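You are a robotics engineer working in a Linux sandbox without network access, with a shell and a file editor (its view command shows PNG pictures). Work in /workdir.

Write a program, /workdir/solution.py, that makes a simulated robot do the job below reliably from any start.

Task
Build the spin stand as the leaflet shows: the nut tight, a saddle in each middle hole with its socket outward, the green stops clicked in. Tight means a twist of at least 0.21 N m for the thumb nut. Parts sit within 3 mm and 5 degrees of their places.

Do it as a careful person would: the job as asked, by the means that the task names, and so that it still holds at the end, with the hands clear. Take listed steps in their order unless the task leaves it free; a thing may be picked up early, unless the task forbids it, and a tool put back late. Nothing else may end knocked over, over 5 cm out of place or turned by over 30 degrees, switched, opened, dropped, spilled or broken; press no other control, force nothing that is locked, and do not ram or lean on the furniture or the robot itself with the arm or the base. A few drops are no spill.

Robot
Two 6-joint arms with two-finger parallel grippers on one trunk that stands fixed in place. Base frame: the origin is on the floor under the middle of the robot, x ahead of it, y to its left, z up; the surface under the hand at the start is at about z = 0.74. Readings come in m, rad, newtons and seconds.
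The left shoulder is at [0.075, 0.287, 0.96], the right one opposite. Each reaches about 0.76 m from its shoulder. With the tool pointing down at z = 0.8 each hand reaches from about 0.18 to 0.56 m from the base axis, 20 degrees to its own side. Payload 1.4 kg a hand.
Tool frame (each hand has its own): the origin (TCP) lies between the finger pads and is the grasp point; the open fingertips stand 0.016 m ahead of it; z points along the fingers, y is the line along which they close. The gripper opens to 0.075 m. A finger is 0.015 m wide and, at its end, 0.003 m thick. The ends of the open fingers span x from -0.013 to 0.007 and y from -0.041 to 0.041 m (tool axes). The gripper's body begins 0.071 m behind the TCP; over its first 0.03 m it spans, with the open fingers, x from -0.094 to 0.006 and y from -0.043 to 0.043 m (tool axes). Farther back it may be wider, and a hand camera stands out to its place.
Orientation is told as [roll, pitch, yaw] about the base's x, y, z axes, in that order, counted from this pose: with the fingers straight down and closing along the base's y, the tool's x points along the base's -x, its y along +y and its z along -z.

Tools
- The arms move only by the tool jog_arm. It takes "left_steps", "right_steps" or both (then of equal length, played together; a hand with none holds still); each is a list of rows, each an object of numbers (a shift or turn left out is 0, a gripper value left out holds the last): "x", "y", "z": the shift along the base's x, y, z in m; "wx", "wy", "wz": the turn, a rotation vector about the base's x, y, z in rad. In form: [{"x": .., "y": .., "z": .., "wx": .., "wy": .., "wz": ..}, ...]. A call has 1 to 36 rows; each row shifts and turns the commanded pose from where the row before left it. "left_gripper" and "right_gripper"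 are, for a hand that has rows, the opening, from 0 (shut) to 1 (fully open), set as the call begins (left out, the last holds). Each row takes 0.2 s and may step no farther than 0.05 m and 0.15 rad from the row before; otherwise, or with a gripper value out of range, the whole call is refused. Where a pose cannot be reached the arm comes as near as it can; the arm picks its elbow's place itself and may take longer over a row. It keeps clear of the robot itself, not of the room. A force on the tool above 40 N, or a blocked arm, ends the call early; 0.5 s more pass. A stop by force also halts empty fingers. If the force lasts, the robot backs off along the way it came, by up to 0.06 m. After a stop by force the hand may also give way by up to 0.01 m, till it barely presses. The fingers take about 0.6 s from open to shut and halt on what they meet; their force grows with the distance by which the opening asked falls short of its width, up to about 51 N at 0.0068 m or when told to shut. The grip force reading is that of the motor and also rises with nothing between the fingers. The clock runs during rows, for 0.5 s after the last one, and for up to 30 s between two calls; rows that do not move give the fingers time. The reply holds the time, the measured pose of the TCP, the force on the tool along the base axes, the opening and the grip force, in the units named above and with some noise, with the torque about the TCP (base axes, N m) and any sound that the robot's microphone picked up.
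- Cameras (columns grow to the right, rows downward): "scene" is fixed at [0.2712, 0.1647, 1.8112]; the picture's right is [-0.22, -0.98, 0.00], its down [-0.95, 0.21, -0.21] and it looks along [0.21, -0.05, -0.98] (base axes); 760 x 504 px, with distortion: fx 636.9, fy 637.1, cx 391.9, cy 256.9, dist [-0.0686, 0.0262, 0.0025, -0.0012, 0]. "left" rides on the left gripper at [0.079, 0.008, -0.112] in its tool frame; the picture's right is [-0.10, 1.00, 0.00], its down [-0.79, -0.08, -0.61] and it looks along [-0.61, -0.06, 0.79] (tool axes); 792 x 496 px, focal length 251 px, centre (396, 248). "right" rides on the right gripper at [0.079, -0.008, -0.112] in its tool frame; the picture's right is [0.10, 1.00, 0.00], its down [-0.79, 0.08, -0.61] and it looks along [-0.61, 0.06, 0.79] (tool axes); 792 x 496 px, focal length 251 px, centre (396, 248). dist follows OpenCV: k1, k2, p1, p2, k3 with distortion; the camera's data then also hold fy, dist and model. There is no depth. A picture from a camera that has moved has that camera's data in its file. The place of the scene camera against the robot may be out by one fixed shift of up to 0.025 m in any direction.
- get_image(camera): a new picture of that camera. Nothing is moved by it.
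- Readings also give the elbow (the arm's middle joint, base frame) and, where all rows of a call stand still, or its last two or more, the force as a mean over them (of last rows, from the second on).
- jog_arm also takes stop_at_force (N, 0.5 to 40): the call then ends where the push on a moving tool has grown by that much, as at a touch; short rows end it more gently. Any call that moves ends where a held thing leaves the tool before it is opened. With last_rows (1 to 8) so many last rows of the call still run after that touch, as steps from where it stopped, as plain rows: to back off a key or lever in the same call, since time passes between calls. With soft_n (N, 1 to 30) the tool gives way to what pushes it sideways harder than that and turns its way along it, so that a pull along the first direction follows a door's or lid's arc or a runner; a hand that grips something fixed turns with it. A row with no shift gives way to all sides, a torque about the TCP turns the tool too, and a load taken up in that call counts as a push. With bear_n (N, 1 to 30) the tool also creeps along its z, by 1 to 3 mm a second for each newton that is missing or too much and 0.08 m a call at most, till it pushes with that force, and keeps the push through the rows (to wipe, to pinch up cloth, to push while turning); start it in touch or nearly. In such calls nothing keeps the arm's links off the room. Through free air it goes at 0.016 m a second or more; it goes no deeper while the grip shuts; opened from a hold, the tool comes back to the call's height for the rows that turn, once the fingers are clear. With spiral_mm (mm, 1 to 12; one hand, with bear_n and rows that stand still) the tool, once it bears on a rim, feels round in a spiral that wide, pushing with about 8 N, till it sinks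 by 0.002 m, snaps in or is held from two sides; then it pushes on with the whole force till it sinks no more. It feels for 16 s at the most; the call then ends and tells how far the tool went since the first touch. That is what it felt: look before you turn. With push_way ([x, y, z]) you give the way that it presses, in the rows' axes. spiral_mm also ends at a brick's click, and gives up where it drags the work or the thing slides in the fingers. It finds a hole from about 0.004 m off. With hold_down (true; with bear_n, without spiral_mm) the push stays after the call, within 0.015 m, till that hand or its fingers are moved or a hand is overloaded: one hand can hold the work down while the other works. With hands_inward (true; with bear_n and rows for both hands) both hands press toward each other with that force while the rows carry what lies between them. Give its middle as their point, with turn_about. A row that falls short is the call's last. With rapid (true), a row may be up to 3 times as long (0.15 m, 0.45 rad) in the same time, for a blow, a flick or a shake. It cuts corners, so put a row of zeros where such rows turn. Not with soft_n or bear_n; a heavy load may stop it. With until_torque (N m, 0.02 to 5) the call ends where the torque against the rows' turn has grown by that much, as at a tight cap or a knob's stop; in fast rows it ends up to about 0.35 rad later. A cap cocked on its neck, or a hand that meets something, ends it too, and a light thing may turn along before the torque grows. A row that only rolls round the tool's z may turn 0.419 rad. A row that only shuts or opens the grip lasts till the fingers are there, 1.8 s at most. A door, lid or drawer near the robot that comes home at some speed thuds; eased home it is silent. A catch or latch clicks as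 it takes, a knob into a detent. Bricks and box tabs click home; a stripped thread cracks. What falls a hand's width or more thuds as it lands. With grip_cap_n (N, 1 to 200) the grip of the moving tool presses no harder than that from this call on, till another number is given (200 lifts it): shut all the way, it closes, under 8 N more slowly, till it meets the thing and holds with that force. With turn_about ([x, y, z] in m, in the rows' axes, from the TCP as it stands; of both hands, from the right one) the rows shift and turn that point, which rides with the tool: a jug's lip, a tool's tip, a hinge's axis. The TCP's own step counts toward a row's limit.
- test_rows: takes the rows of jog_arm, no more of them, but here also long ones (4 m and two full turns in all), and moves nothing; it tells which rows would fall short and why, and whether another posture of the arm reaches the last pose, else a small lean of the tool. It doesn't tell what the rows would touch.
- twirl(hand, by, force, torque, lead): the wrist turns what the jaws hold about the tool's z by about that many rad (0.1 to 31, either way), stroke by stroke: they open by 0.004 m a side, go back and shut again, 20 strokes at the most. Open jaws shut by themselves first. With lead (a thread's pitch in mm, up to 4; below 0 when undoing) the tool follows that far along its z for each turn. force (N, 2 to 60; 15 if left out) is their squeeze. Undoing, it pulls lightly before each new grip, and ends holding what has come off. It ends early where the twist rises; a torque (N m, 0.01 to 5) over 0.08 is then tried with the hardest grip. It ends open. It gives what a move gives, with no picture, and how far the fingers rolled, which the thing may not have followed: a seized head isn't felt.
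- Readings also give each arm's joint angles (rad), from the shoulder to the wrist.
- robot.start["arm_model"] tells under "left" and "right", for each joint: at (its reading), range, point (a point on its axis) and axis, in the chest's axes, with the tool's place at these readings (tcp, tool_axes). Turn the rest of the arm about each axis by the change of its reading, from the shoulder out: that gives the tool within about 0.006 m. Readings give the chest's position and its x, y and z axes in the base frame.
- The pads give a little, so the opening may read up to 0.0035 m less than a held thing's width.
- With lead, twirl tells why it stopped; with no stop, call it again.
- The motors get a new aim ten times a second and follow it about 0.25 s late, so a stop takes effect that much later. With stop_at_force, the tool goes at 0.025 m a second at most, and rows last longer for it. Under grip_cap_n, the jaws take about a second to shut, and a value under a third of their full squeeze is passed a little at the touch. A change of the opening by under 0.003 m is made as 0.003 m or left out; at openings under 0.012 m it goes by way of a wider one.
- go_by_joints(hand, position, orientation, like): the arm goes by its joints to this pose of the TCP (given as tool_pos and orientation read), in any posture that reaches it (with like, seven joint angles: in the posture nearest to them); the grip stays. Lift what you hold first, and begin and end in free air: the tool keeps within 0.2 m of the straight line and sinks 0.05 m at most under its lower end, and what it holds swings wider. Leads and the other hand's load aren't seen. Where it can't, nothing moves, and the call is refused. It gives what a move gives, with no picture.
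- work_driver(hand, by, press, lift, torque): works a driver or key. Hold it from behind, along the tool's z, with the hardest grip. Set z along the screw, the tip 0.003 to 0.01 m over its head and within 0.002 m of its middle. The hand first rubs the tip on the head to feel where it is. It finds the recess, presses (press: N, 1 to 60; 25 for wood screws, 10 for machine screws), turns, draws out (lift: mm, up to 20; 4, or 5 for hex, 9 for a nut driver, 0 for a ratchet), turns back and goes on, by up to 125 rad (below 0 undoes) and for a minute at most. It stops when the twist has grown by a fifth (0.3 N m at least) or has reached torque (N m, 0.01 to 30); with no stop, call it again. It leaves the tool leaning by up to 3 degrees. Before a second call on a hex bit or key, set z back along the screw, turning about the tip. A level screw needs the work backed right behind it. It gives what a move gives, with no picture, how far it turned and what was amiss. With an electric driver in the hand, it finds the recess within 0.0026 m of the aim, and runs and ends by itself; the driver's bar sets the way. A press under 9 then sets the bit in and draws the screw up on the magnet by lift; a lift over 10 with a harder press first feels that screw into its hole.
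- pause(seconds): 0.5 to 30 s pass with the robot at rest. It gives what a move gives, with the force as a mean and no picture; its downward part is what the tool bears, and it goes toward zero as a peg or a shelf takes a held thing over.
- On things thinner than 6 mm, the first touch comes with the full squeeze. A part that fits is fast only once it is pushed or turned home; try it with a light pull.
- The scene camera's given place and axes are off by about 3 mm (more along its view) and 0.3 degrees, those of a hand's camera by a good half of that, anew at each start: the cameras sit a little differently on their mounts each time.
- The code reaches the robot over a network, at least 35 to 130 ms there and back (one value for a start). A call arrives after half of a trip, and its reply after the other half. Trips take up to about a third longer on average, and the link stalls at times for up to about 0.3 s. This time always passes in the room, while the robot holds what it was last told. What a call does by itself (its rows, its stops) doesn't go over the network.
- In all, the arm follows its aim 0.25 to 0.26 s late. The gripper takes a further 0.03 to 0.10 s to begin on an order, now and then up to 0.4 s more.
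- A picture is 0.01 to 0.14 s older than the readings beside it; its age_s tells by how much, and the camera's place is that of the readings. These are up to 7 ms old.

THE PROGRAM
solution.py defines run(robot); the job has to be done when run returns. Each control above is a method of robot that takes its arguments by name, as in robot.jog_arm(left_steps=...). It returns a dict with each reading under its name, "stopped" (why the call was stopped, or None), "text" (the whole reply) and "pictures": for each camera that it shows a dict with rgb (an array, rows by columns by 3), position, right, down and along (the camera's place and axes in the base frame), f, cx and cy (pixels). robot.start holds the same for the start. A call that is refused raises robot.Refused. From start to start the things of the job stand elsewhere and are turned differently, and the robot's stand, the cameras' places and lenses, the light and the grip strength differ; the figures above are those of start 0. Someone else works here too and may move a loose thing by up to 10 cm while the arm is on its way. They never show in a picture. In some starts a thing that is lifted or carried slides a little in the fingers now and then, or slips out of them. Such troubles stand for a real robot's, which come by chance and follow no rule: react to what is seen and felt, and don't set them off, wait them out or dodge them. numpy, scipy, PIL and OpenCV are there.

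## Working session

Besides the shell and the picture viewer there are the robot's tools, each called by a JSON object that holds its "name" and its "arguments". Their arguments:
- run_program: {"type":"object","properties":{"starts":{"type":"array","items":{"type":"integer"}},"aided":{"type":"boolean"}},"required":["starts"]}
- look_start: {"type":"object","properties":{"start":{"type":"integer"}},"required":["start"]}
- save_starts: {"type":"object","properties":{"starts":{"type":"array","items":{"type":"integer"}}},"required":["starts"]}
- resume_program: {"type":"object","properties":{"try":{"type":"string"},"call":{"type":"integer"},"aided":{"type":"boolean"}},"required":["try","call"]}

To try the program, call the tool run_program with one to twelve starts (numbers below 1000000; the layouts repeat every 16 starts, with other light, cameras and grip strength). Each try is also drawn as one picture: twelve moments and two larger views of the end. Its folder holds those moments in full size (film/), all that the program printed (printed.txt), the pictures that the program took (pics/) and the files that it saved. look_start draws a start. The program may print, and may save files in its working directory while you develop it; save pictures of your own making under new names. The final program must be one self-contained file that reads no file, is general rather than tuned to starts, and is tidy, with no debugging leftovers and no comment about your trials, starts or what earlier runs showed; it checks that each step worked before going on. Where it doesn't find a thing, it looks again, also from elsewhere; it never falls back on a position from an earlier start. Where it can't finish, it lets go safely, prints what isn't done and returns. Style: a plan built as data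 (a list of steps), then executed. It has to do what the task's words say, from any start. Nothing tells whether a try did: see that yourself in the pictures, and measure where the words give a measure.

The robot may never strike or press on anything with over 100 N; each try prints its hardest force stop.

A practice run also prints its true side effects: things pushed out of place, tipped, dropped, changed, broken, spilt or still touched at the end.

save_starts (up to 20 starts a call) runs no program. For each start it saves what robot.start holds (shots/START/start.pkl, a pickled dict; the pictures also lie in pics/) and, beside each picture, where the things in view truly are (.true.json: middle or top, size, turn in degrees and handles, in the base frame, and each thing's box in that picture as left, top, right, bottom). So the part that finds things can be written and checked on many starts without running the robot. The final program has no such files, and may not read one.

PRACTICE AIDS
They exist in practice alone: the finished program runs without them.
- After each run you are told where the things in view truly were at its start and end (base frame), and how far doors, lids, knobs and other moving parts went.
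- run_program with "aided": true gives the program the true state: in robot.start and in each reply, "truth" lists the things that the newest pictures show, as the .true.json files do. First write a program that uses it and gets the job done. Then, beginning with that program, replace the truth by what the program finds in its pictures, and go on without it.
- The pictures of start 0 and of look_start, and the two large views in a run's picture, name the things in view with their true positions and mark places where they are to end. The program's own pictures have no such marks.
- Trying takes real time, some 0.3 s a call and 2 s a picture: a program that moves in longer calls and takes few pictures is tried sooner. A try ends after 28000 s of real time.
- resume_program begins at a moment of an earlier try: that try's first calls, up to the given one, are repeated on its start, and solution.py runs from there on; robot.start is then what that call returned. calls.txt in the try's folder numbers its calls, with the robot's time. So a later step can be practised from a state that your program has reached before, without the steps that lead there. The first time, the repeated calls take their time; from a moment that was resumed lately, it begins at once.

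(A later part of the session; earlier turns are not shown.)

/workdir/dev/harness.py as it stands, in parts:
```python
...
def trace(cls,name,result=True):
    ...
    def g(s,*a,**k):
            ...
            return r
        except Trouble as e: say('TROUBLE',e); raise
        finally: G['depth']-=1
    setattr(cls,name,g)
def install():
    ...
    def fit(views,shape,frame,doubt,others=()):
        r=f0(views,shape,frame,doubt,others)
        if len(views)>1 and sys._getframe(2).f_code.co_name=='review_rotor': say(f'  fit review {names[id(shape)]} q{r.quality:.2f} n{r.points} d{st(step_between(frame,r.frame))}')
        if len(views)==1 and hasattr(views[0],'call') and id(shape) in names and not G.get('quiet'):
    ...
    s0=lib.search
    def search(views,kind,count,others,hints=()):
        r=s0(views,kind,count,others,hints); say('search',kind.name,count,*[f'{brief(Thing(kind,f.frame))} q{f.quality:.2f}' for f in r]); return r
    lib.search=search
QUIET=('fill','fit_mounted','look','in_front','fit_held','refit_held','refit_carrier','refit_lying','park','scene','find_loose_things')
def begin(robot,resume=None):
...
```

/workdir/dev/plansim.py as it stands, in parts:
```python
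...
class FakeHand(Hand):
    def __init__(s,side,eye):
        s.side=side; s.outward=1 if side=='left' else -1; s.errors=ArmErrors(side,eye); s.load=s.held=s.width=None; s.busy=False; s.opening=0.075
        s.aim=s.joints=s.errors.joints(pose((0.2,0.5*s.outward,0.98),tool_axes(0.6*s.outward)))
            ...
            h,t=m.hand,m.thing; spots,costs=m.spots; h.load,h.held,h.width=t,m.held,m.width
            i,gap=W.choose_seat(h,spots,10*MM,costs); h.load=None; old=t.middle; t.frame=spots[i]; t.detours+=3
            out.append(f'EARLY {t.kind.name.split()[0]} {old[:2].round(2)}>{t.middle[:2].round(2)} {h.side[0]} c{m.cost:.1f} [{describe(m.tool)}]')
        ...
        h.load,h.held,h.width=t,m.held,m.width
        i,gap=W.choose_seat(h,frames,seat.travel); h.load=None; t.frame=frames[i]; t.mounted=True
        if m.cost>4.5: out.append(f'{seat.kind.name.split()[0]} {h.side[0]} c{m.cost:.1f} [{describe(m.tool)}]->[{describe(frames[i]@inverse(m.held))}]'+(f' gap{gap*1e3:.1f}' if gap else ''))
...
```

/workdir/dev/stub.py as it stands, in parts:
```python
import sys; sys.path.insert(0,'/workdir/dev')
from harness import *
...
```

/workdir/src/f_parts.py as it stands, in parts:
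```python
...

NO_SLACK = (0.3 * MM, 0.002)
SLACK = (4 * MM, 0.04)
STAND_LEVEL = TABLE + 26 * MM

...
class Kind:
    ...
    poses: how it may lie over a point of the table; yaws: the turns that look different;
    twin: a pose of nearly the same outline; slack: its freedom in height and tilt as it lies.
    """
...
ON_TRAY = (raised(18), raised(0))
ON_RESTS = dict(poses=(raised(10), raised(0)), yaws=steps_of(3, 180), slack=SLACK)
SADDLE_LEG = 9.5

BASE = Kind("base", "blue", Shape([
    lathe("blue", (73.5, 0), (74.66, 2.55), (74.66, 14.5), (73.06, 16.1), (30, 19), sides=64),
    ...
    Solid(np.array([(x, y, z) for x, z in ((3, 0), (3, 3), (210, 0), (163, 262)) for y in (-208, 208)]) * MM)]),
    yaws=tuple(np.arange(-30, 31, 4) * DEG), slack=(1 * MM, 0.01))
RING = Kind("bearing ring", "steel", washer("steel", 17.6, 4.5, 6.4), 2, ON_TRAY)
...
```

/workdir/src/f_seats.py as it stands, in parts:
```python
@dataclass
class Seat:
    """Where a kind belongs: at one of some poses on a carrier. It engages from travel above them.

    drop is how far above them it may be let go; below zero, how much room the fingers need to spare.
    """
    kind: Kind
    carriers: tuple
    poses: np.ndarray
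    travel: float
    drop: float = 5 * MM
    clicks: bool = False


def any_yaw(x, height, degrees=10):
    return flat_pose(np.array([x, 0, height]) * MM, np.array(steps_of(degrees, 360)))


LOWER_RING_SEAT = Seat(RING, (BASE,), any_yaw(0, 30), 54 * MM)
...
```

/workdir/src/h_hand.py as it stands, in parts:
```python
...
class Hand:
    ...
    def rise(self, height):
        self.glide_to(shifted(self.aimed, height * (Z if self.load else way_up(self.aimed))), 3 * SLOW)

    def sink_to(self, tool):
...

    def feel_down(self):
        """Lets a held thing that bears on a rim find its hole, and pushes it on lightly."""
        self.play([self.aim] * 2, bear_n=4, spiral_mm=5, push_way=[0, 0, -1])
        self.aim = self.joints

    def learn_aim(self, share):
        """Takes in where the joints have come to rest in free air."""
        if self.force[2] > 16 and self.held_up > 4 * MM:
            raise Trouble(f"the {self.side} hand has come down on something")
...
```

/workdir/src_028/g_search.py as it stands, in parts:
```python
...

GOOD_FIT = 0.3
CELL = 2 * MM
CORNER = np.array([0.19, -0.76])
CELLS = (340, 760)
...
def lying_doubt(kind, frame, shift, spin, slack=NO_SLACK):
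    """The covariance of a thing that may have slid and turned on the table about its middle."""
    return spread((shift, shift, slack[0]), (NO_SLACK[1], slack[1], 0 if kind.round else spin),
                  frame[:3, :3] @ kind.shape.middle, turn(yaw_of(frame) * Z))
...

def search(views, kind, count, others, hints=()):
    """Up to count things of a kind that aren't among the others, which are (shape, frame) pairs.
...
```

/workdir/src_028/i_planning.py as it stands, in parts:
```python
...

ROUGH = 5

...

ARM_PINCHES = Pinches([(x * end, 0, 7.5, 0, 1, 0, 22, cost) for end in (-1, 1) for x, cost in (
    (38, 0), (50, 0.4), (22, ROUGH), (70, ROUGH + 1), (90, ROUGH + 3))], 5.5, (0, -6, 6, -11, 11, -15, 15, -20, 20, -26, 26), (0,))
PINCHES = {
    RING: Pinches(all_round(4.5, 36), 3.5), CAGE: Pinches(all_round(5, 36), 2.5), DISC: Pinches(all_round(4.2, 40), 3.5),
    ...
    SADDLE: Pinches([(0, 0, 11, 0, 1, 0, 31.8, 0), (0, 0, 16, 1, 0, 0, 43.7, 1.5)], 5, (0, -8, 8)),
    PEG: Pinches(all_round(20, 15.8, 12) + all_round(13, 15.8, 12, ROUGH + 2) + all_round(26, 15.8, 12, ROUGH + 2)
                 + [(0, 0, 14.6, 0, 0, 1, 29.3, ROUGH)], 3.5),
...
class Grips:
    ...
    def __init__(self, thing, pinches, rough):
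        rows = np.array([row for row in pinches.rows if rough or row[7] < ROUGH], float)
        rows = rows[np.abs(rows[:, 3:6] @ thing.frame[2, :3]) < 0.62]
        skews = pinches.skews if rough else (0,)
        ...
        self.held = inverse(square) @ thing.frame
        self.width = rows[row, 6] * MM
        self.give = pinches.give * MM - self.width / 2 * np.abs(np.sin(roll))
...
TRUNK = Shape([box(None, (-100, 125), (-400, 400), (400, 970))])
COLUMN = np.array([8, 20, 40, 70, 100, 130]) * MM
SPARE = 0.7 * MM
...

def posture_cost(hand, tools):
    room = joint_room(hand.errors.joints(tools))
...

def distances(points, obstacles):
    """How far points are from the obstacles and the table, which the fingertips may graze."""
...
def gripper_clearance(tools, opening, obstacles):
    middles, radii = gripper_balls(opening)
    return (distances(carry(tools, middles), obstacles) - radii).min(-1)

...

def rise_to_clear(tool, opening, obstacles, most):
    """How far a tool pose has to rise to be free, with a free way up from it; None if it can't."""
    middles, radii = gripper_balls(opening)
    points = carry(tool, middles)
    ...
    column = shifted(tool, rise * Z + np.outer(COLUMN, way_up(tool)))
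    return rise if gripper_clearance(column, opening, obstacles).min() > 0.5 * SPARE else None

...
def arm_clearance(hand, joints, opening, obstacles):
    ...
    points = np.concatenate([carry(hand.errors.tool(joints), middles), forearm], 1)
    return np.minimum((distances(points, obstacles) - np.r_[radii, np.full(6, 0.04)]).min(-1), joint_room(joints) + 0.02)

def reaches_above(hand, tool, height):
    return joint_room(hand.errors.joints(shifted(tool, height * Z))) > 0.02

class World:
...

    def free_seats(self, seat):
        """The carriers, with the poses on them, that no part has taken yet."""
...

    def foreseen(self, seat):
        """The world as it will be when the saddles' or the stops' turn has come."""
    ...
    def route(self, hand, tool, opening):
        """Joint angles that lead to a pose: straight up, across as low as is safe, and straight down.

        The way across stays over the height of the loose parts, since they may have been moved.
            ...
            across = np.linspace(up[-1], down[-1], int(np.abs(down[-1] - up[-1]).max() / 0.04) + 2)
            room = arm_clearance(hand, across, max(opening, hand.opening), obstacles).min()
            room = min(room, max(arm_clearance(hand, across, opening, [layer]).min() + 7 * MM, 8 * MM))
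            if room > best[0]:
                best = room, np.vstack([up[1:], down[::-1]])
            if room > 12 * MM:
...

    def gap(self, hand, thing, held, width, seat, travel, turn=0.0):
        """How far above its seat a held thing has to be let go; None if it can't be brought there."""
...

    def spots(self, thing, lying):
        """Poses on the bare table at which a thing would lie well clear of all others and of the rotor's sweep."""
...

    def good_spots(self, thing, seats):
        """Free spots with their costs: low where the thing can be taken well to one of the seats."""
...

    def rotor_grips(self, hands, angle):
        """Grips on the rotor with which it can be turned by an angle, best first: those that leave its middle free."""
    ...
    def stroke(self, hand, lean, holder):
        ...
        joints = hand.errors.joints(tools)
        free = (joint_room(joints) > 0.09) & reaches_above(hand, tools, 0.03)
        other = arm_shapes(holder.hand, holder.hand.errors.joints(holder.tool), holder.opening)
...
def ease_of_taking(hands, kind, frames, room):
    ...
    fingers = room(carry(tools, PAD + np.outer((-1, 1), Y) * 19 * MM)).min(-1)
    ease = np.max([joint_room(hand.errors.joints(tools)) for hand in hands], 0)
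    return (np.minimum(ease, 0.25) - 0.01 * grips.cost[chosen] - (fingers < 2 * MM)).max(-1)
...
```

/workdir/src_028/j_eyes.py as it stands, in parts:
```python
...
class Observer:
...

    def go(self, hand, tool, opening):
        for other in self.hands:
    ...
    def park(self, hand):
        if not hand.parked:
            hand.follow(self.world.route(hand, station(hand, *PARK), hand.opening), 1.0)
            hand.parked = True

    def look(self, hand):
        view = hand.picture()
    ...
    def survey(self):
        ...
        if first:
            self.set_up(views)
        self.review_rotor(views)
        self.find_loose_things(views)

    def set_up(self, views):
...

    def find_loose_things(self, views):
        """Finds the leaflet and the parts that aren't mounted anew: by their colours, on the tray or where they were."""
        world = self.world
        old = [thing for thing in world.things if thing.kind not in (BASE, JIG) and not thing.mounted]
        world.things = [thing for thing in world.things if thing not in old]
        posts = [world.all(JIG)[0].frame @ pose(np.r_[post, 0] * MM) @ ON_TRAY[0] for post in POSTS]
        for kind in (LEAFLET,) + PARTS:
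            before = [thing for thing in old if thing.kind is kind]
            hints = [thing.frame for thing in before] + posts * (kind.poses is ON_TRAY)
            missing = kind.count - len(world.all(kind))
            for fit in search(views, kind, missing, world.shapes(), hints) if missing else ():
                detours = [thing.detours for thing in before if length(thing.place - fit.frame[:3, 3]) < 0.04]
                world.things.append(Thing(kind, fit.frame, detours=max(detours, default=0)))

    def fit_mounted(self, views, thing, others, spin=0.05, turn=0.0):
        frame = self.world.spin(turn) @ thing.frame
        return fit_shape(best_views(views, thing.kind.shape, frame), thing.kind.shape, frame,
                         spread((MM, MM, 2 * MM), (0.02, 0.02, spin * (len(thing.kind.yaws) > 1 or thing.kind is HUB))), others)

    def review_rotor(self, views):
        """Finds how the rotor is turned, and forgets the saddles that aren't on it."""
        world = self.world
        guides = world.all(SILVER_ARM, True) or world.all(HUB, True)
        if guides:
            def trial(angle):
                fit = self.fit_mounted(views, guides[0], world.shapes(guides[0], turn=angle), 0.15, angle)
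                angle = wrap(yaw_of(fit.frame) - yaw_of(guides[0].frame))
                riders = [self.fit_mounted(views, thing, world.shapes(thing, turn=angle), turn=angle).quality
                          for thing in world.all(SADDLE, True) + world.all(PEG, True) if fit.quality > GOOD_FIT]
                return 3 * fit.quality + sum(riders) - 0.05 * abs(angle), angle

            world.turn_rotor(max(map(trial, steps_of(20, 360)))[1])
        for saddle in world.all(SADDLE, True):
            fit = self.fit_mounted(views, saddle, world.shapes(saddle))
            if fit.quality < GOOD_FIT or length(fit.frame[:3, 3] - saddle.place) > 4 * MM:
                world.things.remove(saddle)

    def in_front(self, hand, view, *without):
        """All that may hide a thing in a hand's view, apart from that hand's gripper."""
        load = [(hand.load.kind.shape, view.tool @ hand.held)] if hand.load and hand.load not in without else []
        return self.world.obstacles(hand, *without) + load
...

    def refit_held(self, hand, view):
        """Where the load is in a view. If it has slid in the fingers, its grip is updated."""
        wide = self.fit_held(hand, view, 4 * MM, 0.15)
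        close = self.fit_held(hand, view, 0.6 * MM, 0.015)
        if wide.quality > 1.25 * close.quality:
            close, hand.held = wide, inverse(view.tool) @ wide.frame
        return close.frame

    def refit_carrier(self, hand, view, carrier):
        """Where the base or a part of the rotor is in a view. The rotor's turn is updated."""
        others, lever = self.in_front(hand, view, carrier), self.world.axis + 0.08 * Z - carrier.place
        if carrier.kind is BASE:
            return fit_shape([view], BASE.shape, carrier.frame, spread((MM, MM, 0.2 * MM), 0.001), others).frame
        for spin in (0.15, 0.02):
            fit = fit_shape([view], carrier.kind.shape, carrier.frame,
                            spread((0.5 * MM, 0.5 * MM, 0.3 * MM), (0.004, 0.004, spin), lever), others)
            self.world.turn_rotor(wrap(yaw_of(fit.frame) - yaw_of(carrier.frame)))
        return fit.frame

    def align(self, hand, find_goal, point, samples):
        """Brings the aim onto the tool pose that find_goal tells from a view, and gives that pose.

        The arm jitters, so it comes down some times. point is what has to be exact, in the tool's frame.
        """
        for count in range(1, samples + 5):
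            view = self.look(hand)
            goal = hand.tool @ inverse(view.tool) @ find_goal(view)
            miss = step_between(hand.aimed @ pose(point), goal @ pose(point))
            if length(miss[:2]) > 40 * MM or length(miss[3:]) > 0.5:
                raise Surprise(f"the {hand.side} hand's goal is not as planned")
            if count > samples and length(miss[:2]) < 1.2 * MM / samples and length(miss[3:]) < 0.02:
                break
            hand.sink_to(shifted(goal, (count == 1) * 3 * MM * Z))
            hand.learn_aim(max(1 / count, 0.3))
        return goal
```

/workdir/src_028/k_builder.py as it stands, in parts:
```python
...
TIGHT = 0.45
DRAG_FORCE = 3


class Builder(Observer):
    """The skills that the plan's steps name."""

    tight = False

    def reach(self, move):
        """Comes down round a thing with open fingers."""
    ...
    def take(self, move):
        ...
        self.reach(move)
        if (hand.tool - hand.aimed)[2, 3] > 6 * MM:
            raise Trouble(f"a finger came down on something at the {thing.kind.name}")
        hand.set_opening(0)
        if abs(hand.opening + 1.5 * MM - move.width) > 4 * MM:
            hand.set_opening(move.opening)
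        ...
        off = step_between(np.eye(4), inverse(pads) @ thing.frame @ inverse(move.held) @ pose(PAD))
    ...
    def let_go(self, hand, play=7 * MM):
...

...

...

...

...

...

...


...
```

```bash
cd /workdir; cat > /tmp/e2.py <<'E'
import sys; sys.path.insert(0,'/workdir/dev')
from ed import *
P='i_planning.py'
between(P,'@dataclass\nclass Pinches','ROUGH = 5','''@dataclass
class Pinches:
    """Where the pads may hold a kind: rows of point (3), closing axis (3), width and cost.

    give is how much higher they still hold it. Pinches that cost ROUGH or more, and those that are
    slanted, rolled or skewed (degrees), serve only to put the thing down elsewhere.
    """
    rows: list
    give: float
    rolls: tuple = (0,)
    skews: tuple = (0, -12, 12, -24, 24, -35, 35)


''')
between(P,'ARM_PINCHES =','PINCHES = {','''ARM_PINCHES = Pinches([(x * end, 0, z, 0, 1, 0, 22, cost) for end in (-1, 1) for x, z, cost in (
    (20, 8.5, 0), (37, 7.5, 1), (50, 7.5, 2.5), (70, 7.5, ROUGH + 1), (90, 7.5, ROUGH + 3))],
    4.5, (0, -6, 6, -11, 11, -15, 15, -20, 20, -26, 26), (0,))
''')
sub(P,'''all_round(20, 15.8, 12) + all_round(13, 15.8, 12, ROUGH + 2) + all_round(26, 15.8, 12, ROUGH + 2)''',
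 '''all_round(22, 15.8, 12) + all_round(13, 15.8, 12, ROUGH + 2) + all_round(27, 15.8, 12, ROUGH + 2)''')
between(P,'        rows = rows[np.abs(rows[:, 3:6]','        self.width =','''        rows = rows[np.abs(rows[:, 3:6] @ thing.frame[2, :3]) < (0.62 if rough else 0.22)]
        rolls, skews = (pinches.rolls, pinches.skews) if rough else ((0,), (0,))
        row, sign, lean, roll, skew = (values.ravel() for values in np.meshgrid(
            np.arange(len(rows)), (-1, 1), np.arange(-40, 53, 4) * DEG, np.array(rolls) * DEG, np.array(skews) * DEG))
        points, axes = carry(thing.frame, rows[row, :3] * MM), sign[:, None] * rows[row, 3:6] @ thing.frame[:3, :3].T
        yaw, slant = np.arctan2(-axes[:, 0], axes[:, 1]), np.arcsin(axes[:, 2])
        self.tools, in_line = (pose(points - turned @ PAD, turned) for turned in (
            tool_axes(yaw + skew, lean, slant + roll), tool_axes(yaw, lean, slant + roll)))
        self.held = inverse(in_line) @ thing.frame
''')
sub(P,'COLUMN = np.array([8, 20, 40, 70, 100, 130]) * MM','COLUMN = np.array([5, 11, 19, 28, 38, 50, 64, 80, 100, 125]) * MM')
between(P,'def posture_cost','def distances','''def posture_cost(hand, tools, firmness=1):
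    """The cost of tool poses that leave the joints little room, or are like ones at which a step has failed."""
    room = hand.room(tools)
    cost = np.where(room > 0.02 + 0.02 * firmness, firmness * (np.maximum(0.3 - room, 0) / 0.2) ** 2, np.inf)
    for tool in hand.setbacks:
        cost = cost + 2.5 * ((length((tools - tool)[..., :2, 3]) < 0.04) & ((tools * tool)[..., :3, :3].sum((-1, -2)) > 2.9))
    return cost


def seat_cost(hand, tools, frames, seat):
    """The cost of setting a thing down: best with the camera well above it, and the fingers steep."""
    sight = unit((tools @ hand.errors.eye)[..., :3, 3] - frames[..., :3, 3])
    posture = np.maximum(*(posture_cost(hand, shifted(tools, height * Z), 3) for height in (0, seat.travel + 8 * MM)))
    return (posture + (np.arccos(np.clip(sight[..., 2], -1, 1)) / (55 * DEG)) ** 4
            + (np.arccos(np.clip(-tools[..., 2, 2], -1, 1)) / (60 * DEG)) ** 4)


''')
between(P,'def rise_to_clear','    middles, radii = gripper_balls(opening)\n    points','''def rise_to_clear(tool, opening, obstacles, most):
    """How far a tool pose has to rise to be free, with a way up from it that gets ever wider; None if it can't."""
''')
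sub(P,'''    return rise if gripper_clearance(column, opening, obstacles).min() > 0.5 * SPARE else None''',
'''    return rise if (gripper_clearance(column, opening, obstacles) > np.minimum(0.1 * COLUMN, 8 * MM)).all() else None''')
sub(P,'joint_room(joints) + 0.02)','joint_room(hand.side, joints) + 0.02)')
sub(P,'''    return joint_room(hand.errors.joints(shifted(tool, height * Z))) > 0.02''','''    return hand.room(shifted(tool, height * Z)) > 0.02''')
sub(P,'''    def free_seats(self, seat):''','''    def shift_stand(self, shift):
        for thing in self.rotor + self.all(BASE):
            thing.frame = shifted(thing.frame, shift * (1, 1, 0))

    def free_seats(self, seat):''')
sub(P,'''    def foreseen(self, seat):''','''    def next_seat(self):
        return next((seat for seat in SEATS if self.free_seats(seat)), None)

    def settle(self, thing, seat):
        """Counts a thing as mounted if it sits in one of the free seats."""
        frames = self.seat_frames(seat)
        steps = step_between(frames, thing.frame)
        best = (length(steps[:, :3]) + 0.02 * length(steps[:, 3:])).argmin()
        if seat.holds(steps[best]):
            thing.frame, thing.mounted = frames[best], True

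    def foreseen(self, seat):''')
sub(P,'''        """Joint angles that lead to a pose: straight up, across as low as is safe, and straight down.
''','''        """Joint angles that lead to a pose: those straight up, and those across as low as is safe and straight down.
''')
sub(P,'''            room = arm_clearance(hand, across, max(opening, hand.opening), obstacles).min()
''','''            room = min(arm_clearance(hand, across, width, obstacles).min() for width in {opening, hand.opening})
''')
sub(P,'best = room, np.vstack([up[1:], down[::-1]])','best = room, (up[1:], down[::-1])')
between(P,'    def gap(self','    def spots(self','''    def gap(self, hand, thing, held, width, frame, seat, turn=0.0):
        """How far above a seat's frame a held thing has to be let go; None if it can't be brought there."""
        tool, obstacles = shifted(frame, min(seat.drop, 0) * Z) @ inverse(held), self.obstacles(hand, thing, turn=turn)
        gaps = [rise_to_clear(tool, opening, obstacles, max(seat.drop, 0)) for opening in (width - 1 * MM, width + 7 * MM)]
        return None if None in gaps else max(gaps)

    def plan(self, thing, frames, seat, costs=0.0):
        """The best move that takes a thing to one of the frames, which are on the rotor or ON_TABLE."""
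        rough = seat is ON_TABLE
        grips, best = Grips(thing, PINCHES[thing.kind], rough), Move(None, thing, cost=np.inf)
        for hand in self.hands:
            prices = grips.cost + posture_cost(hand, grips.tools)
            usable = np.argsort(prices)[:np.isfinite(prices).sum()]
            still = self.obstacles(hand, thing, *self.rotor)
            usable = usable[may_clear(grips.tools[usable], grips.width[usable] + 6 * MM, still, grips.give[usable])][:600]
            for turn in self.turns(thing):
                extra = 0.0 if turn == 0 else 1.5 + abs(turn) / 2
                obstacles, places = self.obstacles(hand, thing, turn=turn), frames if rough else self.spin(turn) @ frames
                chosen = usable[extra + prices[usable] + np.min(costs) < best.cost - 0.3]
                chosen = chosen[thing.aloft | self.in_sight(hand, grips.tools[chosen], thing, turn)]
                chosen = chosen[may_clear(grips.tools[chosen], grips.width[chosen] + 6 * MM, obstacles, grips.give[chosen])][:250]
                tools = places @ inverse(grips.held[chosen])[:, None]
                totals = extra + prices[chosen, None] + costs + seat_cost(hand, tools, places, seat)
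                order = np.argsort(totals, None)[:min(1500, (totals < best.cost).sum())]
                grip, place = np.unravel_index(order, totals.shape)
                free = may_clear(tools[grip, place], grips.width[chosen[grip]] + 7 * MM, obstacles, seat.drop)
                moves, checks = {}, 0
                for row, column in zip(grip[free], place[free]):
                    if row not in moves:
                        moves[row] = self.take(hand, thing, grips, chosen[row], turn)
                    move = moves[row]
                    if move and self.gap(hand, thing, move.held, move.width, places[column], seat, turn) is not None:
                        best, move.cost = move, totals[row, column]
                    checks += move is not None
                    if best is move or checks + len(moves) > 80:
                        break
        return best

''')
between(P,'    def good_spots','    def rotor_grips','''    def good_spots(self, thing, seat, frames):
        """Free spots with their costs: low where the thing can be taken well to one of a seat's frames."""
        lying = thing.kind.poses[-1]
        spots, costs = self.spots(thing, lying)
        grips = Grips(Thing(thing.kind, lying), PINCHES[thing.kind], False)
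        places = np.concatenate([self.spin(turn) @ frames[::len(frames) // 40 + 1] for turn in TURNS[:5]])
        onward = np.full(len(spots), np.inf)
        for hand in self.hands:
            chosen = np.argsort(grips.cost)[:600:1 + len(grips.cost) // 300]
            prices = grips.cost[chosen] + seat_cost(hand, places @ inverse(grips.held[chosen])[:, None], places, seat).min(-1)
            for index in np.argsort(prices)[:40:4]:
                onward = np.minimum(onward, prices[index] + posture_cost(hand, spots @ inverse(grips.held[chosen[index]])))
        best = np.argsort(costs + 2 * onward)[:600:2]
        return spots[best], (costs + 2 * onward)[best]

    def turns(self, thing):
        """The turns of the rotor that may help with a part."""
        helpful = self.all(SILVER_ARM, True) or (self.all(HUB, True) and not thing.kind.round)
        return TURNS if helpful and not thing.aloft else TURNS[:1]

    def plan_aside(self, thing, seat, frames):
        """A move that lays a thing where it can be taken well to one of a seat's frames."""
        spots, costs = self.good_spots(thing, seat, frames)
        move = self.plan(thing, spots, ON_TABLE, costs)
        move.spots = spots, costs
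        return move

    def next_move(self, seat):
        """The best move toward filling a seat: straight there, or else by way of a better spot. It has no hand if there is none."""
        frames, things = self.seat_frames(seat), self.all(seat.kind, False)
        if not things:
            raise Trouble(f"no {seat.kind.name} in sight")
        things = [thing for thing in things if thing.aloft] or things
        best = min((self.plan(thing, frames, seat) for thing in things), key=lambda move: move.cost)
        for thing in things:
            if best.cost > DIRECT + thing.detours:
                aside = self.plan_aside(thing, seat, frames)
                if aside.hand and (best.hand is None or aside.cost < best.cost + ROUGH):
                    return aside
        return best

    def early_move(self, seat):
        """A move that lays a thing aside now, because the rotor would make that harder; None if none does."""
        later = self.foreseen(seat)
        frames = later.seat_frames(seat)
        for thing in self.all(seat.kind, False):
            if not thing.detours and length(thing.place - self.axis) < 0.24 and later.plan(thing, frames, seat).cost > DIRECT:
                move = self.plan_aside(thing, seat, frames)
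                if move.cost < later.plan_aside(thing, seat, frames).cost - 1:
                    return move
        return None

    def choose_frame(self, hand, frames, seat, costs=0.0):
        """For a held thing: the index of the best frame that it can be brought to, and the gap there."""
        totals = costs + seat_cost(hand, frames @ inverse(hand.held), frames, seat)
        for index in np.argsort(totals)[:min(300, np.isfinite(totals).sum())]:
            gap = self.gap(hand, hand.load, hand.held, hand.width, frames[index], seat)
            if gap is not None:
                return index, gap
        raise Trouble(f"the {hand.load.kind.name} can't be set down as it is held")

''')
sub(P,'''        free = (joint_room(joints) > 0.09)''','''        free = (hand.room(tools) > 0.09)''')
sub(P,'joint_room(hand.errors.joints(tools)) for hand in hands]','hand.room(tools) for hand in hands]')
sub('f_seats.py','''    clicks: bool = False

''','''    clicks: bool = False

    def holds(self, step):
        """Whether a thing that is this step off one of the poses is in the seat, or has only to be clicked in."""
        return length(step[:2]) < 3.5 * MM and abs(step[2]) < (7 if self.clicks else 3) * MM and length(step[3:]) < 0.13

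''')
E
python3 /tmp/e2.py; grep -n "joint_room\|choose_seat\|reaches_above" src/*.py | cut -c1-150
```

```text
src/b_kinematics.py:61:def joint_room(side, joints):
src/h_hand.py:66:        return joint_room(self.side, self.errors.joints(tools))
src/i_planning.py:168:    return np.minimum((distances(points, obstacles) - np.r_[radii, np.full(6, 0.04)]).min(-1), joint_room(hand.side, joints) + 0
src/i_planning.py:171:def reaches_above(hand, tool, height):
src/i_planning.py:278:                return move if reaches_above(hand, tool, 0.03) else None
src/i_planning.py:414:                    and reaches_above(hand, spins[-1] @ move.tool, 0.03):
src/i_planning.py:423:        free = (hand.room(tools) > 0.09) & reaches_above(hand, tools, 0.03)
src/k_builder.py:101:        index, gap = self.world.choose_seat(hand, spots, 10 * MM, costs)
src/k_builder.py:188:        index, gap = self.world.choose_seat(hand, self.world.seat_frames(seat), seat.travel)
```

```bash
cd /workdir; cat > /tmp/e3.py <<'E'
import sys; sys.path.insert(0,'/workdir/dev')
from ed import *
# ---- parts / search
sub('f_parts.py','''NO_SLACK = (0.3 * MM, 0.002)
SLACK = (4 * MM, 0.04)
''','''NO_SLACK = (0.3 * MM, 0.002, 0.002)
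''')
sub('f_parts.py','slack=SLACK)','slack=(4 * MM, 0.002, 0.04))')
sub('f_parts.py','slack=(1 * MM, 0.01))','slack=(1 * MM, 0.002, 0.01))')
sub('f_parts.py','its freedom in height and tilt as it lies','its freedom in height, roll and pitch as it lies')
sub('g_search.py','(NO_SLACK[1], slack[1], 0 if kind.round else spin)','(*slack[1:], 0 if kind.round else spin)')
between('g_search.py','def search(',None,'''def search(views, kind, count, others, hints=(), table=None):
    """Up to count things of a kind that aren't among the others, which are (shape, frame) pairs.

    hints are poses to be tried besides those that the colours suggest on the table.
    """
    guesses = [(score, frame) for lying in kind.poses for score, frame in likely_frames(views, kind, lying)
               if not overlap(kind, frame, others) and (table is None or table.distance(frame[:3, 3]) < 20 * MM)]
    guesses = sorted(guesses, key=lambda guess: -guess[0])[:(count + 2) * len(kind.poses)]
    guesses = [guess for guess in guesses if guess[0] > 0.3 * guesses[0][0]]
    fits = []
    for score, frame in guesses + [(None, frame) for frame in hints if not overlap(kind, frame, others)]:
        chosen, favour, aloft = best_views(views, kind.shape, frame, 4), 1.0 if score else 1.15, frame[2, 3] > STAND_LEVEL
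        spin = 0.2 if len(kind.yaws) == 1 or aloft else kind.yaws[1] - kind.yaws[0]
        slack = (4 * MM, 0.06, 0.06) if aloft else kind.slack if kind is LEAFLET or frame[2, 3] > TABLE + 2 * MM else NO_SLACK
        fit = fit_lying(chosen, kind, frame, others, 25 * MM if kind is LEAFLET else 3 * MM, spin, favour, slack)
        fit = fit_lying(chosen, kind, fit.frame, others, 1.5 * MM, spin / 2, favour, np.divide(slack, 2))
        if fit.quality > (SURE_FIT if aloft else GOOD_FIT):
            fits.append((fit.quality * favour * min(score or 1, 0.5) ** 0.3 * (1.05 if slack is NO_SLACK else 1), fit))
    found = []
    for _, fit in sorted(fits, key=lambda pair: -pair[0]):
        if len(found) < count and not overlap(kind, fit.frame, others + [(kind.shape, old.frame) for old in found]):
            found.append(fit)
    return found


''')
sub('g_search.py','GOOD_FIT = 0.3\n','GOOD_FIT = 0.3\nSURE_FIT = 0.39\n')
# ---- hand
sub('h_hand.py','''        self.glide_to(shifted(self.aimed, height * (Z if self.load else way_up(self.aimed))), 3 * SLOW)
''','''        goal = shifted(self.aimed, height * (Z if self.load else way_up(self.aimed)))
        self.glide_to(goal, 3 * SLOW)
        if not self.load and length((self.tool - self.aimed)[:3, 3]) > 8 * MM:
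            self.learn_aim(1.0)
            self.glide_to(goal, 3 * SLOW)
''')
between('h_hand.py','    def feel_down','    def learn_aim','''    def feel_down(self):
        """Lets a held thing that bears on a rim find its hole, and pushes it on lightly. A stop then slackens the arm."""
        if not self.play([self.aim] * 2, bear_n=4, spiral_mm=4, push_way=[0, 0, -1]):
            self.aim = self.joints
            self.play(self.joints_for(shifted(self.tool, np.outer(np.arange(1, 7), -2 * MM * Z))), stop_at_force=1.5)

''')
sub('h_hand.py','self.force[2] > 16 and self.held_up > 4 * MM','self.force[2] > 9 and self.held_up > 3 * MM')
# ---- eyes
E='j_eyes.py'
between(E,'    def go(self','    def look(self','''    def travel(self, hand, tool, opening):
        """Takes a hand through free air. Its fingers move only once it has risen."""
        up, onward = self.world.route(hand, tool, opening)
        if hand.load or abs(opening - hand.opening) < 3 * MM:
            hand.follow([*up, *onward], 0.6 if hand.load else 1.0)
        else:
            if np.ptp(up, axis=0).any():
                hand.follow(up, 1.0)
            hand.follow(onward, 1.0, opening)
        hand.learn_aim(1.0)

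    def go(self, hand, tool, opening):
        for other in self.hands:
            if other is not hand and not other.busy:
                self.park(other)
        self.travel(hand, tool, opening)

    def park(self, hand):
        if not hand.parked:
            self.travel(hand, station(hand, *PARK), hand.opening)
            hand.parked = True

''')
sub(E,'''            self.set_up(views)
        self.review_rotor(views)
''','''            self.set_up(views)
        else:
            self.review_stand(views)
''')
between(E,'    def find_loose_things','    def in_front','''    def find_loose_things(self, views):
        """Finds the leaflet and the parts that aren't mounted anew: by their colours, where they were, or where they belong."""
        world = self.world
        old = [thing for thing in world.things if thing.kind not in (BASE, JIG) and not thing.mounted]
        world.things = [thing for thing in world.things if thing not in old]
        posts = [world.all(JIG)[0].frame @ pose(np.r_[post, 0] * MM) @ ON_TRAY[0] for post in POSTS]
        for kind in (LEAFLET,) + PARTS:
            before, missing, seat = [thing for thing in old if thing.kind is kind], kind.count - len(world.all(kind)), world.next_seat()
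            due = self.surveys > 1 and seat is not None and seat.kind is kind
            hints = [thing.frame for thing in before] + posts * (kind.poses is ON_TRAY)
            hints += list(shifted(world.seat_frames(seat)[::len(seat.poses) // 5 + 1], 3 * MM * Z)) if due else []
            for fit in search(views, kind, missing, world.shapes(), hints, world.table) if missing else ():
                detours = [thing.detours for thing in before if length(thing.place - fit.frame[:3, 3]) < 0.04]
                world.things.append(Thing(kind, fit.frame, detours=max(detours, default=0)))
                if due and world.free_seats(seat):
                    world.settle(world.things[-1], seat)

    def fit_mounted(self, views, thing, others, spin=0.05, turn=0.0, rise=0.0):
        frame = shifted(self.world.spin(turn) @ thing.frame, rise * Z)
        return fit_shape(best_views(views, thing.kind.shape, frame), thing.kind.shape, frame,
                         spread((MM, MM, 2 * MM), (0.02, 0.02, spin * (len(thing.kind.yaws) > 1 or thing.kind is HUB))), others)

    def offset_of(self, views, thing, others):
        """The step from a mounted thing's pose to where it is seen, there or somewhat higher. Far off if it isn't seen."""
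        low, high = (self.fit_mounted(views, thing, others, rise=rise) for rise in (0, 7 * MM))
        fit = high if high.quality > 1.1 * low.quality else low
        return step_between(thing.frame, fit.frame) if fit.quality > GOOD_FIT else np.ones(6)

    def review_stand(self, views):
        """Finds where the base stands and how the rotor is turned, and forgets the saddles and stops that aren't in place."""
        world = self.world
        for fit in search(views, BASE, 1, [], [world.all(BASE)[0].frame]):
            world.shift_stand(fit.frame[:3, 3] - world.axis)
        guides = world.all(SILVER_ARM, True) or world.all(HUB, True)
        riders = world.all(SADDLE, True) + world.all(PEG, True)

        def trial(angle):
            fit = self.fit_mounted(views, guides[0], world.shapes(guides[0], turn=angle), 0.15, angle)
            angle = wrap(yaw_of(fit.frame) - yaw_of(guides[0].frame))
            worth = sum(self.fit_mounted(views, thing, world.shapes(thing, turn=angle), turn=angle).quality
                        for thing in riders if fit.quality > GOOD_FIT)
            return 3 * fit.quality + worth - 0.05 * abs(angle), angle

        if guides:
            world.turn_rotor(max(map(trial, steps_of(20, 360)))[1])
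        for thing in riders:
            if not SADDLE_SEAT.holds(self.offset_of(views, thing, world.shapes(thing))):
                world.things.remove(thing)

''')
between(E,'    def refit_held',None,'''    def refit_held(self, hand, view):
        """Where the load is in a view. If it has slid in the fingers, its grip is updated."""
        best = close = self.fit_held(hand, view, 0.6 * MM, 0.015)
        for shift, spin, unless in ((4 * MM, 0.15, 1), (9 * MM, 0.4, SURE_FIT)):
            if best.quality < unless:
                wide = self.fit_held(hand, view, shift, spin)
                best = wide if wide.quality > max(1.25 * best.quality, SURE_FIT) else best
        if best is not close:
            hand.held = inverse(view.tool) @ best.frame
        return best.frame

    def refit_carrier(self, hand, view, carrier):
        """Where the base or a part of the rotor is in a view. The stand's place and the rotor's turn are updated."""
        world = self.world
        telling = carrier.kind is not BASE and not (carrier.kind is HUB and world.all(SILVER_ARM, True))
        for spin in (0.15, 0.02) if telling else (0.002,):
            doubt = spread((1.2 * MM, 1.2 * MM, 0.3 * MM), (0.003, 0.003, spin), world.axis + 0.08 * Z - carrier.place)
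            fit = fit_shape([view], carrier.kind.shape, carrier.frame, doubt, self.in_front(hand, view, carrier))
            if fit.quality > GOOD_FIT and telling:
                world.turn_rotor(wrap(yaw_of(fit.frame) - yaw_of(carrier.frame)))
        if fit.quality > GOOD_FIT:
            world.shift_stand(0.4 * (fit.frame - carrier.frame)[:3, 3])
        elif fit.points > 50:
            raise Trouble(f"the {carrier.kind.name} is not where it was")
        return fit.frame

    def align(self, hand, find_goal, point, samples):
        """Brings the aim onto the tool pose that find_goal tells from a view, and gives that pose.

        The arm jitters, so it comes down some times. point is what has to be exact, in the tool's frame.
        """
        joints = hand.aim
        for count in range(1, samples + 5):
            view = self.look(hand)
            goal = hand.tool @ inverse(view.tool) @ find_goal(view)
            change = step_between(hand.errors.tool(joints) @ pose(point), goal @ pose(point))
            if count > 2 and length(change[:3]) < 2.5 * MM:
                goal = hand.errors.tool((joints + hand.errors.joints(goal)) / 2)
            joints, miss = hand.errors.joints(goal), step_between(hand.aimed @ pose(point), goal @ pose(point))
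            if count > samples and length(miss[:2]) < 1.2 * MM / samples and length(miss[3:]) < 0.02:
                break
            hand.sink_to(shifted(goal, (count == 1) * 3 * MM * Z))
            hand.learn_aim(max(1 / count, 0.3))
        if length(miss[:2]) > 3 * MM or length(miss[3:]) > 0.08:
            hand.setbacks.append(goal)
            raise Surprise(f"the {hand.side} hand doesn't get to its goal")
        return goal


''')
# ---- builder
K='k_builder.py'
sub(K,'''    """The skills that the plan's steps name."""

    tight = False

''','''    """The skills that the plan's steps name."""

''')
sub(K,'if (hand.tool - hand.aimed)[2, 3] > 6 * MM:','if hand.held_up > 6 * MM or hand.force[2] > 16:')
sub(K,'if abs(hand.opening + 1.5 * MM - move.width) > 4 * MM:','if abs(hand.opening + 1 * MM - move.width) > 4.5 * MM:')
sub(K,'off * (1, 0, 1, 0, 1, 0)','off * (1, 0, 1, 1, 1, 0)')
sub(K,'''        hand.load = None
        hand.rise(25 * MM)

    def lower''','''        hand.load = None
        hand.rise(30 * MM)

    def lower''')
between(K,'    def lower(self','    def put_down','''    def slip_on(self, hand, over, seat, carrier, local, gap):
        """Lowers a held thing from over its seat, feeling for the hole if need be. Tells whether it may be let go."""
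        def engaged():
            view = self.look(hand)
            height = (self.refit_held(hand, view) - self.refit_carrier(hand, view, carrier) @ local)[2, 3]
            return height < max(min(gap + 4 * MM, seat.travel - 2.5 * MM), seat.travel - 7 * MM)

        depth = seat.travel - gap + 1 * MM
        for part in [part for part in np.array([4.5, 9, 22, 36]) * MM if part < depth - 2.5 * MM] + [depth]:
            hand.glide_to(shifted(over, -(HOVER + part) * Z), SLOW / 2 if part < 11 * MM else SLOW)
            if hand.held_up > 7 * MM or hand.force[2] > 9:
                break
        if engaged():
            return True
        hand.feel_down()
        return engaged()

    def click(self, hand, over, depth):
        """Pushes a stop from over its socket ever harder, but not so hard that the stand tips. Tells whether it clicked."""
        half, home = (shifted(over, -(HOVER + part) * Z) for part in (depth / 2, depth))
        hand.heard = ""
        hand.glide_to(half, SLOW / 2)
        for force in range(4, 25, 4):
            if "snap" not in hand.heard and hand.force[2] < 18:
                hand.press(half, force)
        for force in (4, 0):
            hand.press(home if "snap" in hand.heard else half, force)
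        return "snap" in hand.heard

    def plug_in(self, hand, over, seat, saddle):
        """Pushes a held stop into its socket. Tells whether it clicked, or else sticks there so that the saddle lifts with it."""
        hand.load.fast = self.click(hand, over, seat.travel)
        if hand.load.fast:
            return True
        pushed = hand.tool
        hand.glide_to(shifted(pushed, 7 * MM * Z))
        view = self.look(hand)
        sticks = 3 * MM < self.offset_of([view], saddle, self.in_front(hand, view, saddle))[2] < 12 * MM
        for force in (4, 0) if sticks else ():
            hand.press(pushed, force)
        return sticks

    def set_down(self, hand, seat, carrier, local, gap):
        """Brings a held thing into its seat, and keeps hold of it."""
        above, planned = (seat.travel + HOVER) * Z, hand.held

        def goal(view):
            held = inverse(view.tool) @ self.refit_held(hand, view)
            slide = step_between(planned, hand.held)
            if length(slide[:3]) > 4 * MM or length(slide[3:]) > 0.1:
                raise Surprise(f"the {hand.load.kind.name} has slid in the fingers")
            return shifted(self.refit_carrier(hand, view, carrier) @ local, above) @ inverse(held)

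        self.go(hand, shifted(carrier.frame @ local, above + 12 * MM * Z) @ inverse(hand.held), hand.opening)
        over = self.align(hand, goal, hand.held[:3, 3], 3)
        if not (self.plug_in(hand, over, seat, carrier) if seat.clicks else self.slip_on(hand, over, seat, carrier, local, gap)):
            hand.glide_to(shifted(over, 8 * MM * Z))
            hand.setbacks.append(over)
            raise Surprise(f"the {hand.load.kind.name} has missed its place")

''')
sub(K,'self.world.choose_seat(hand, spots, 10 * MM, costs)','self.world.choose_frame(hand, spots, ON_TABLE, costs)')
sub(K,'''            if hand.lost_load:
''','''            if not hand.parked:
                hand.setbacks.append(hand.tool)
            if hand.lost_load:
''')
sub(K,'''                hand.set_opening(hand.opening + 10 * MM)
                hand.rise(25 * MM)''','''                hand.set_opening(hand.opening + 7 * MM)
                hand.rise(30 * MM)''')
between(K,'    def mount(self','    def tighten','''    def mount(self, seat):
        hand = self.fetch(seat)
        thing, free = hand.load, self.world.free_seats(seat)
        for _ in range(4):
            index, gap = self.world.choose_frame(hand, self.world.seat_frames(seat), seat)
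            carrier, local = free[index]
            with contextlib.suppress(Surprise):
                self.set_down(hand, seat, carrier, local, gap)
                break
        else:
            raise Trouble(f"the {thing.kind.name} doesn't go into its place")
        thing.frame, thing.mounted = carrier.frame @ local, True
        try:
            self.let_go(hand, 18 * MM if seat.clicks else 7 * MM)
            self.check_seated(hand, thing, seat, thing if thing.kind in (HUB, SILVER_ARM, BLACK_ARM) else carrier)
        except Trouble:
            thing.mounted = False
            raise
        for hand in self.hands:
            hand.setbacks = []

    def check_seated(self, hand, thing, seat, guide):
        view = self.look(hand)
        self.refit_carrier(hand, view, guide)
        if not seat.holds(self.offset_of([view], thing, self.in_front(hand, view, thing))):
            raise Trouble(f"the {thing.kind.name} doesn't sit right")

    def press_home(self, stop):
        """Pushes with shut fingertips on a stop that stands in its socket without having clicked."""
        world = self.world
        saddle = min(world.all(SADDLE, True), key=lambda saddle: length(saddle.place - stop.place))

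        def approach(turn=0.0):
            return fingertip_tools(world, stop, carry(world.spin(turn) @ stop.frame, [(STOP_TOP + UNCLICKED + HOVER) * Z]))

        if not approach():
            self.turn_rotor(next(filter(approach, TURNS), np.pi))
        hand, (tool,) = approach()
        self.reach(Move(hand, saddle, tool, 0.0))
        self.click(hand, hand.aimed, UNCLICKED)
        hand.rise(25 * MM)
        self.check_seated(hand, stop, SADDLE_SEAT, saddle)
        stop.fast = True

    def fill(self, seat):
        """Mounts parts till no seat of this kind is free, and sees that those which click have done so."""
        while True:
            for thing in self.world.all(seat.kind, True):
                if seat.clicks and not thing.fast:
                    self.press_home(thing)
            if not self.world.free_seats(seat):
                return
            self.mount(seat)

''')
sub(K,'''        if self.tight:
            return
        hub, nut = self.world.all(HUB)[0], self.world.all(NUT)[0]
''','''        hub, nut = self.world.all(HUB)[0], self.world.all(NUT)[0]
        if nut.fast:
            return
''')
sub(K,'''        nut.frame, self.tight = hub.frame @ raised(64), True
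        self.check_seated(hand, nut)
''','''        nut.frame = hub.frame @ raised(64)
        self.check_seated(hand, nut, NUT_SEAT, hub)
        nut.fast = True
''')
sub(K,'''        for seat in SEATS:
            if self.world.free_seats(seat):
                raise Trouble(f"a {seat.kind.name} is not in its place")
''','''        if self.world.next_seat() or not all(stop.fast for stop in self.world.all(PEG)):
            raise Trouble("a part is not in its place")
''')
sub(K,'DRAG_FORCE = 3\n','DRAG_FORCE = 3\nUNCLICKED = 5.7 * MM\n')
sub('f_parts.py','SADDLE_LEG = 9.5\n','SADDLE_LEG = 9.5\nSTOP_TOP = 29.3 * MM\n')
# ---- dev
sub('/workdir/dev/harness.py',"=='review_rotor'","in('offset_of','trial_')")
sub('/workdir/dev/harness.py',"def search(views,kind,count,others,hints=()):\n        r=s0(views,kind,count,others,hints)","def search(views,kind,count,others,hints=(),table=None):\n        r=s0(views,kind,count,others,hints,table)")
sub('/workdir/dev/harness.py',"QUIET=('fill',","QUIET=('fill','travel',")
sub('/workdir/dev/harness.py',"except Trouble as e: say('TROUBLE',e); raise","except Trouble as e:\n            if not hasattr(e,'said'): say('SURPRISE' if isinstance(e,Surprise) else 'TROUBLE',e); e.said=1\n            raise")
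s=open('/workdir/dev/plansim.py').read()
s=s.replace('W.choose_seat(h,spots,10*MM,costs)','W.choose_frame(h,spots,ON_TABLE,costs)').replace('W.choose_seat(h,frames,seat.travel)','W.choose_frame(h,frames,seat)').replace('s.busy=False;','s.busy=False; s.setbacks=[];')
open('/workdir/dev/plansim.py','w').write(s)
E
python3 /tmp/e3.py; python3 build.py; cd dev; (python3 plansim.py 0 1 2 3 4 5 6 7 > /tmp/p0.txt 2>&1 &  python3 plansim.py 8 9 10 11 12 13 14 15 > /tmp/p1.txt 2>&1; wait); cat /tmp/p0.txt /tmp/p1.txt
```

```text
0 [0.46 0.06] 17s ASIDE silver [0.65 0.3 ]>[0.45 0.39] l c1.9 [y96 l-0 r-20] | ASIDE black [ 0.63 -0.11]>[ 0.3  -0.15] r c4.9 [y-90 l0 r20] | screw136 | T30 | T120 | ASIDE green [ 0.4  -0.08]>[0.45 0.3 ] l c2.8 [y-133 l-4 r6] | ASIDE green [ 0.45 -0.29]>[ 0.3  -0.21] r c2.6 [y71 l0 r-6]
1 [0.46 0.16] 14s EARLY green [0.34 0.16]>[0.33 0.48] l c2.6 [y-28 l-0 r6] | ASIDE silver [0.64 0.36]>[0.33 0.18] l c1.9 [y-90 l0 r15] | ASIDE black [ 0.63 -0.01]>[0.3  0.36] l c3.3 [y90 l-21 r-20] | screw108 | T60 | T30 | ASIDE green [ 0.66 -0.2 ]>[ 0.33 -0.09] r c5.3 [y113 l-8 r-18]
2 [0.46 0.16] 21s EARLY green [0.58 0.15]>[ 0.33 -0.12] l c3.3 [y30 l20 r-6] | EARLY green [0.57 0.1 ]>[0.33 0.48] l c3.6 [y-61 l20 r6] | ASIDE silver [0.63 0.33]>[0.33 0.21] l c1.3 [y-90 l4 r15] | ASIDE black [ 0.64 -0.13]>[ 0.27 -0.06] r c4.9 [y-95 l-25 r15] | screw116 | T-30
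3 [0.46 0.06] 42s ASIDE silver [0.62 0.26]>[0.54 0.33] l c2.0 [y93 l0 r-15] | screw160 | T-30 | T90 | T-30 | T-30 | ASIDE green [ 0.29 -0.06]>[0.36 0.48] l c2.8 [y-119 l-4 r-6]
4 [0.46 0.11] 13s EARLY green [0.29 0.11]>[0.33 0.48] l c2.6 [y-46 l-0 r6] | ASIDE silver [0.63 0.28]>[0.3  0.09] l c1.8 [y90 l4 r-15] | ASIDE black [ 0.63 -0.06]>[ 0.3  -0.15] r c3.7 [y-90 l-13 r20] | screw160 | T-60 | T-30
Traceback (most recent call last):
  File "/workdir/dev/plansim.py", line 48, in <module>
    h.load,h.held,h.width=t,m.held,m.width
    ^^^^^^
AttributeError: 'NoneType' object has no attribute 'load' and no __dict__ for setting new attributes
8 [0.46 0.01] 15s ASIDE silver [0.63 0.18]>[0.42 0.39] l c2.6 [y90 l-4 r-15] | ASIDE black [ 0.63 -0.16]>[ 0.45 -0.36] r c3.6 [y90 l13 r-20] | screw156 | T-60 | T-90 | ASIDE green [ 0.7  -0.24]>[ 0.45 -0.42] r c8.1 [y-114 l-29 r18] | ASIDE green [ 0.36 -0.39]>[ 0.33 -0.21] r c2.6 [y-50 l-0 r-6] | T60
9 [0.51 0.11] 22s ASIDE silver [0.68 0.28]>[0.39 0.33] l c4.1 [y90 l4 r-26] | ASIDE black [ 0.68 -0.13]>[ 0.36 -0.03] r c6.0 [y-94 l-9 r26] | screw116 | T-60 | ASIDE green [ 0.56 -0.24]>[ 0.36 -0.12] r c2.7 [y-64 l8 r6] | T30 | ASIDE green [0.47 0.  ]>[ 0.36 -0.09] r c3.4 [y138 l8 r-18] | T60
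10 [0.46 0.06] 54s ASIDE silver [0.66 0.26]>[0.33 0.15] l c2.0 [y100 l-4 r-20] | ASIDE black [ 0.62 -0.25]>[ 0.27 -0.06] r c1.8 [y-95 l-0 r15] | screw160 | ASIDE green [ 0.4  -0.12]>[ 0.54 -0.33] r c2.6 [y-13 l0 r6] | ASIDE green [ 0.34 -0.21]>[ 0.33 -0.36] r c2.6 [y-60 l0 r-6] | ASIDE green [ 0.42 -0.3 ]>[ 0.48 -0.33] r c2.6 [y-27 l0 r-6] | T90 | ASIDE green [ 0.35 -0.08]>[0.48 0.3 ] l c2.8 [y-144 l-4 r6]
11 [ 0.46 -0.04] 33s ASIDE silver [0.62 0.16]>[ 0.27 -0.03] l c2.3 [y95 l0 r-15] | ASIDE black [ 0.63 -0.21]>[ 0.36 -0.3 ] r c2.3 [y-90 l0 r15] | screw132 | T-30 | T60 | T90 | T30 | ASIDE green [ 0.4  -0.22]>[ 0.36 -0.42] r c2.6 [y-10 l-0 r6] | T-30 | ASIDE green [ 0.57 -0.1 ]>[ 0.36 -0.42] r c4.5 [y-63 l-17 r18] | ASIDE green [ 0.48 -0.41]>[ 0.48 -0.42] r c2.6 [y57 l0 r-6] | T-30
12 [0.51 0.01] 12s ASIDE silver [0.68 0.18]>[0.39 0.36] l c5.7 [y90 l0 r-26] | ASIDE black [ 0.68 -0.16]>[ 0.3  -0.18] r c6.4 [y-90 l-4 r26] | screw96 | T-30 | T90 | T30 | ASIDE green [ 0.37 -0.27]>[ 0.36 -0.21] r c2.6 [y-19 l-0 r-6] | T30
Traceback (most recent call last):
  File "/workdir/dev/plansim.py", line 48, in <module>
    h.load,h.held,h.width=t,m.held,m.width
    ^^^^^^
AttributeError: 'NoneType' object has no attribute 'load' and no __dict__ for setting new attributes
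```

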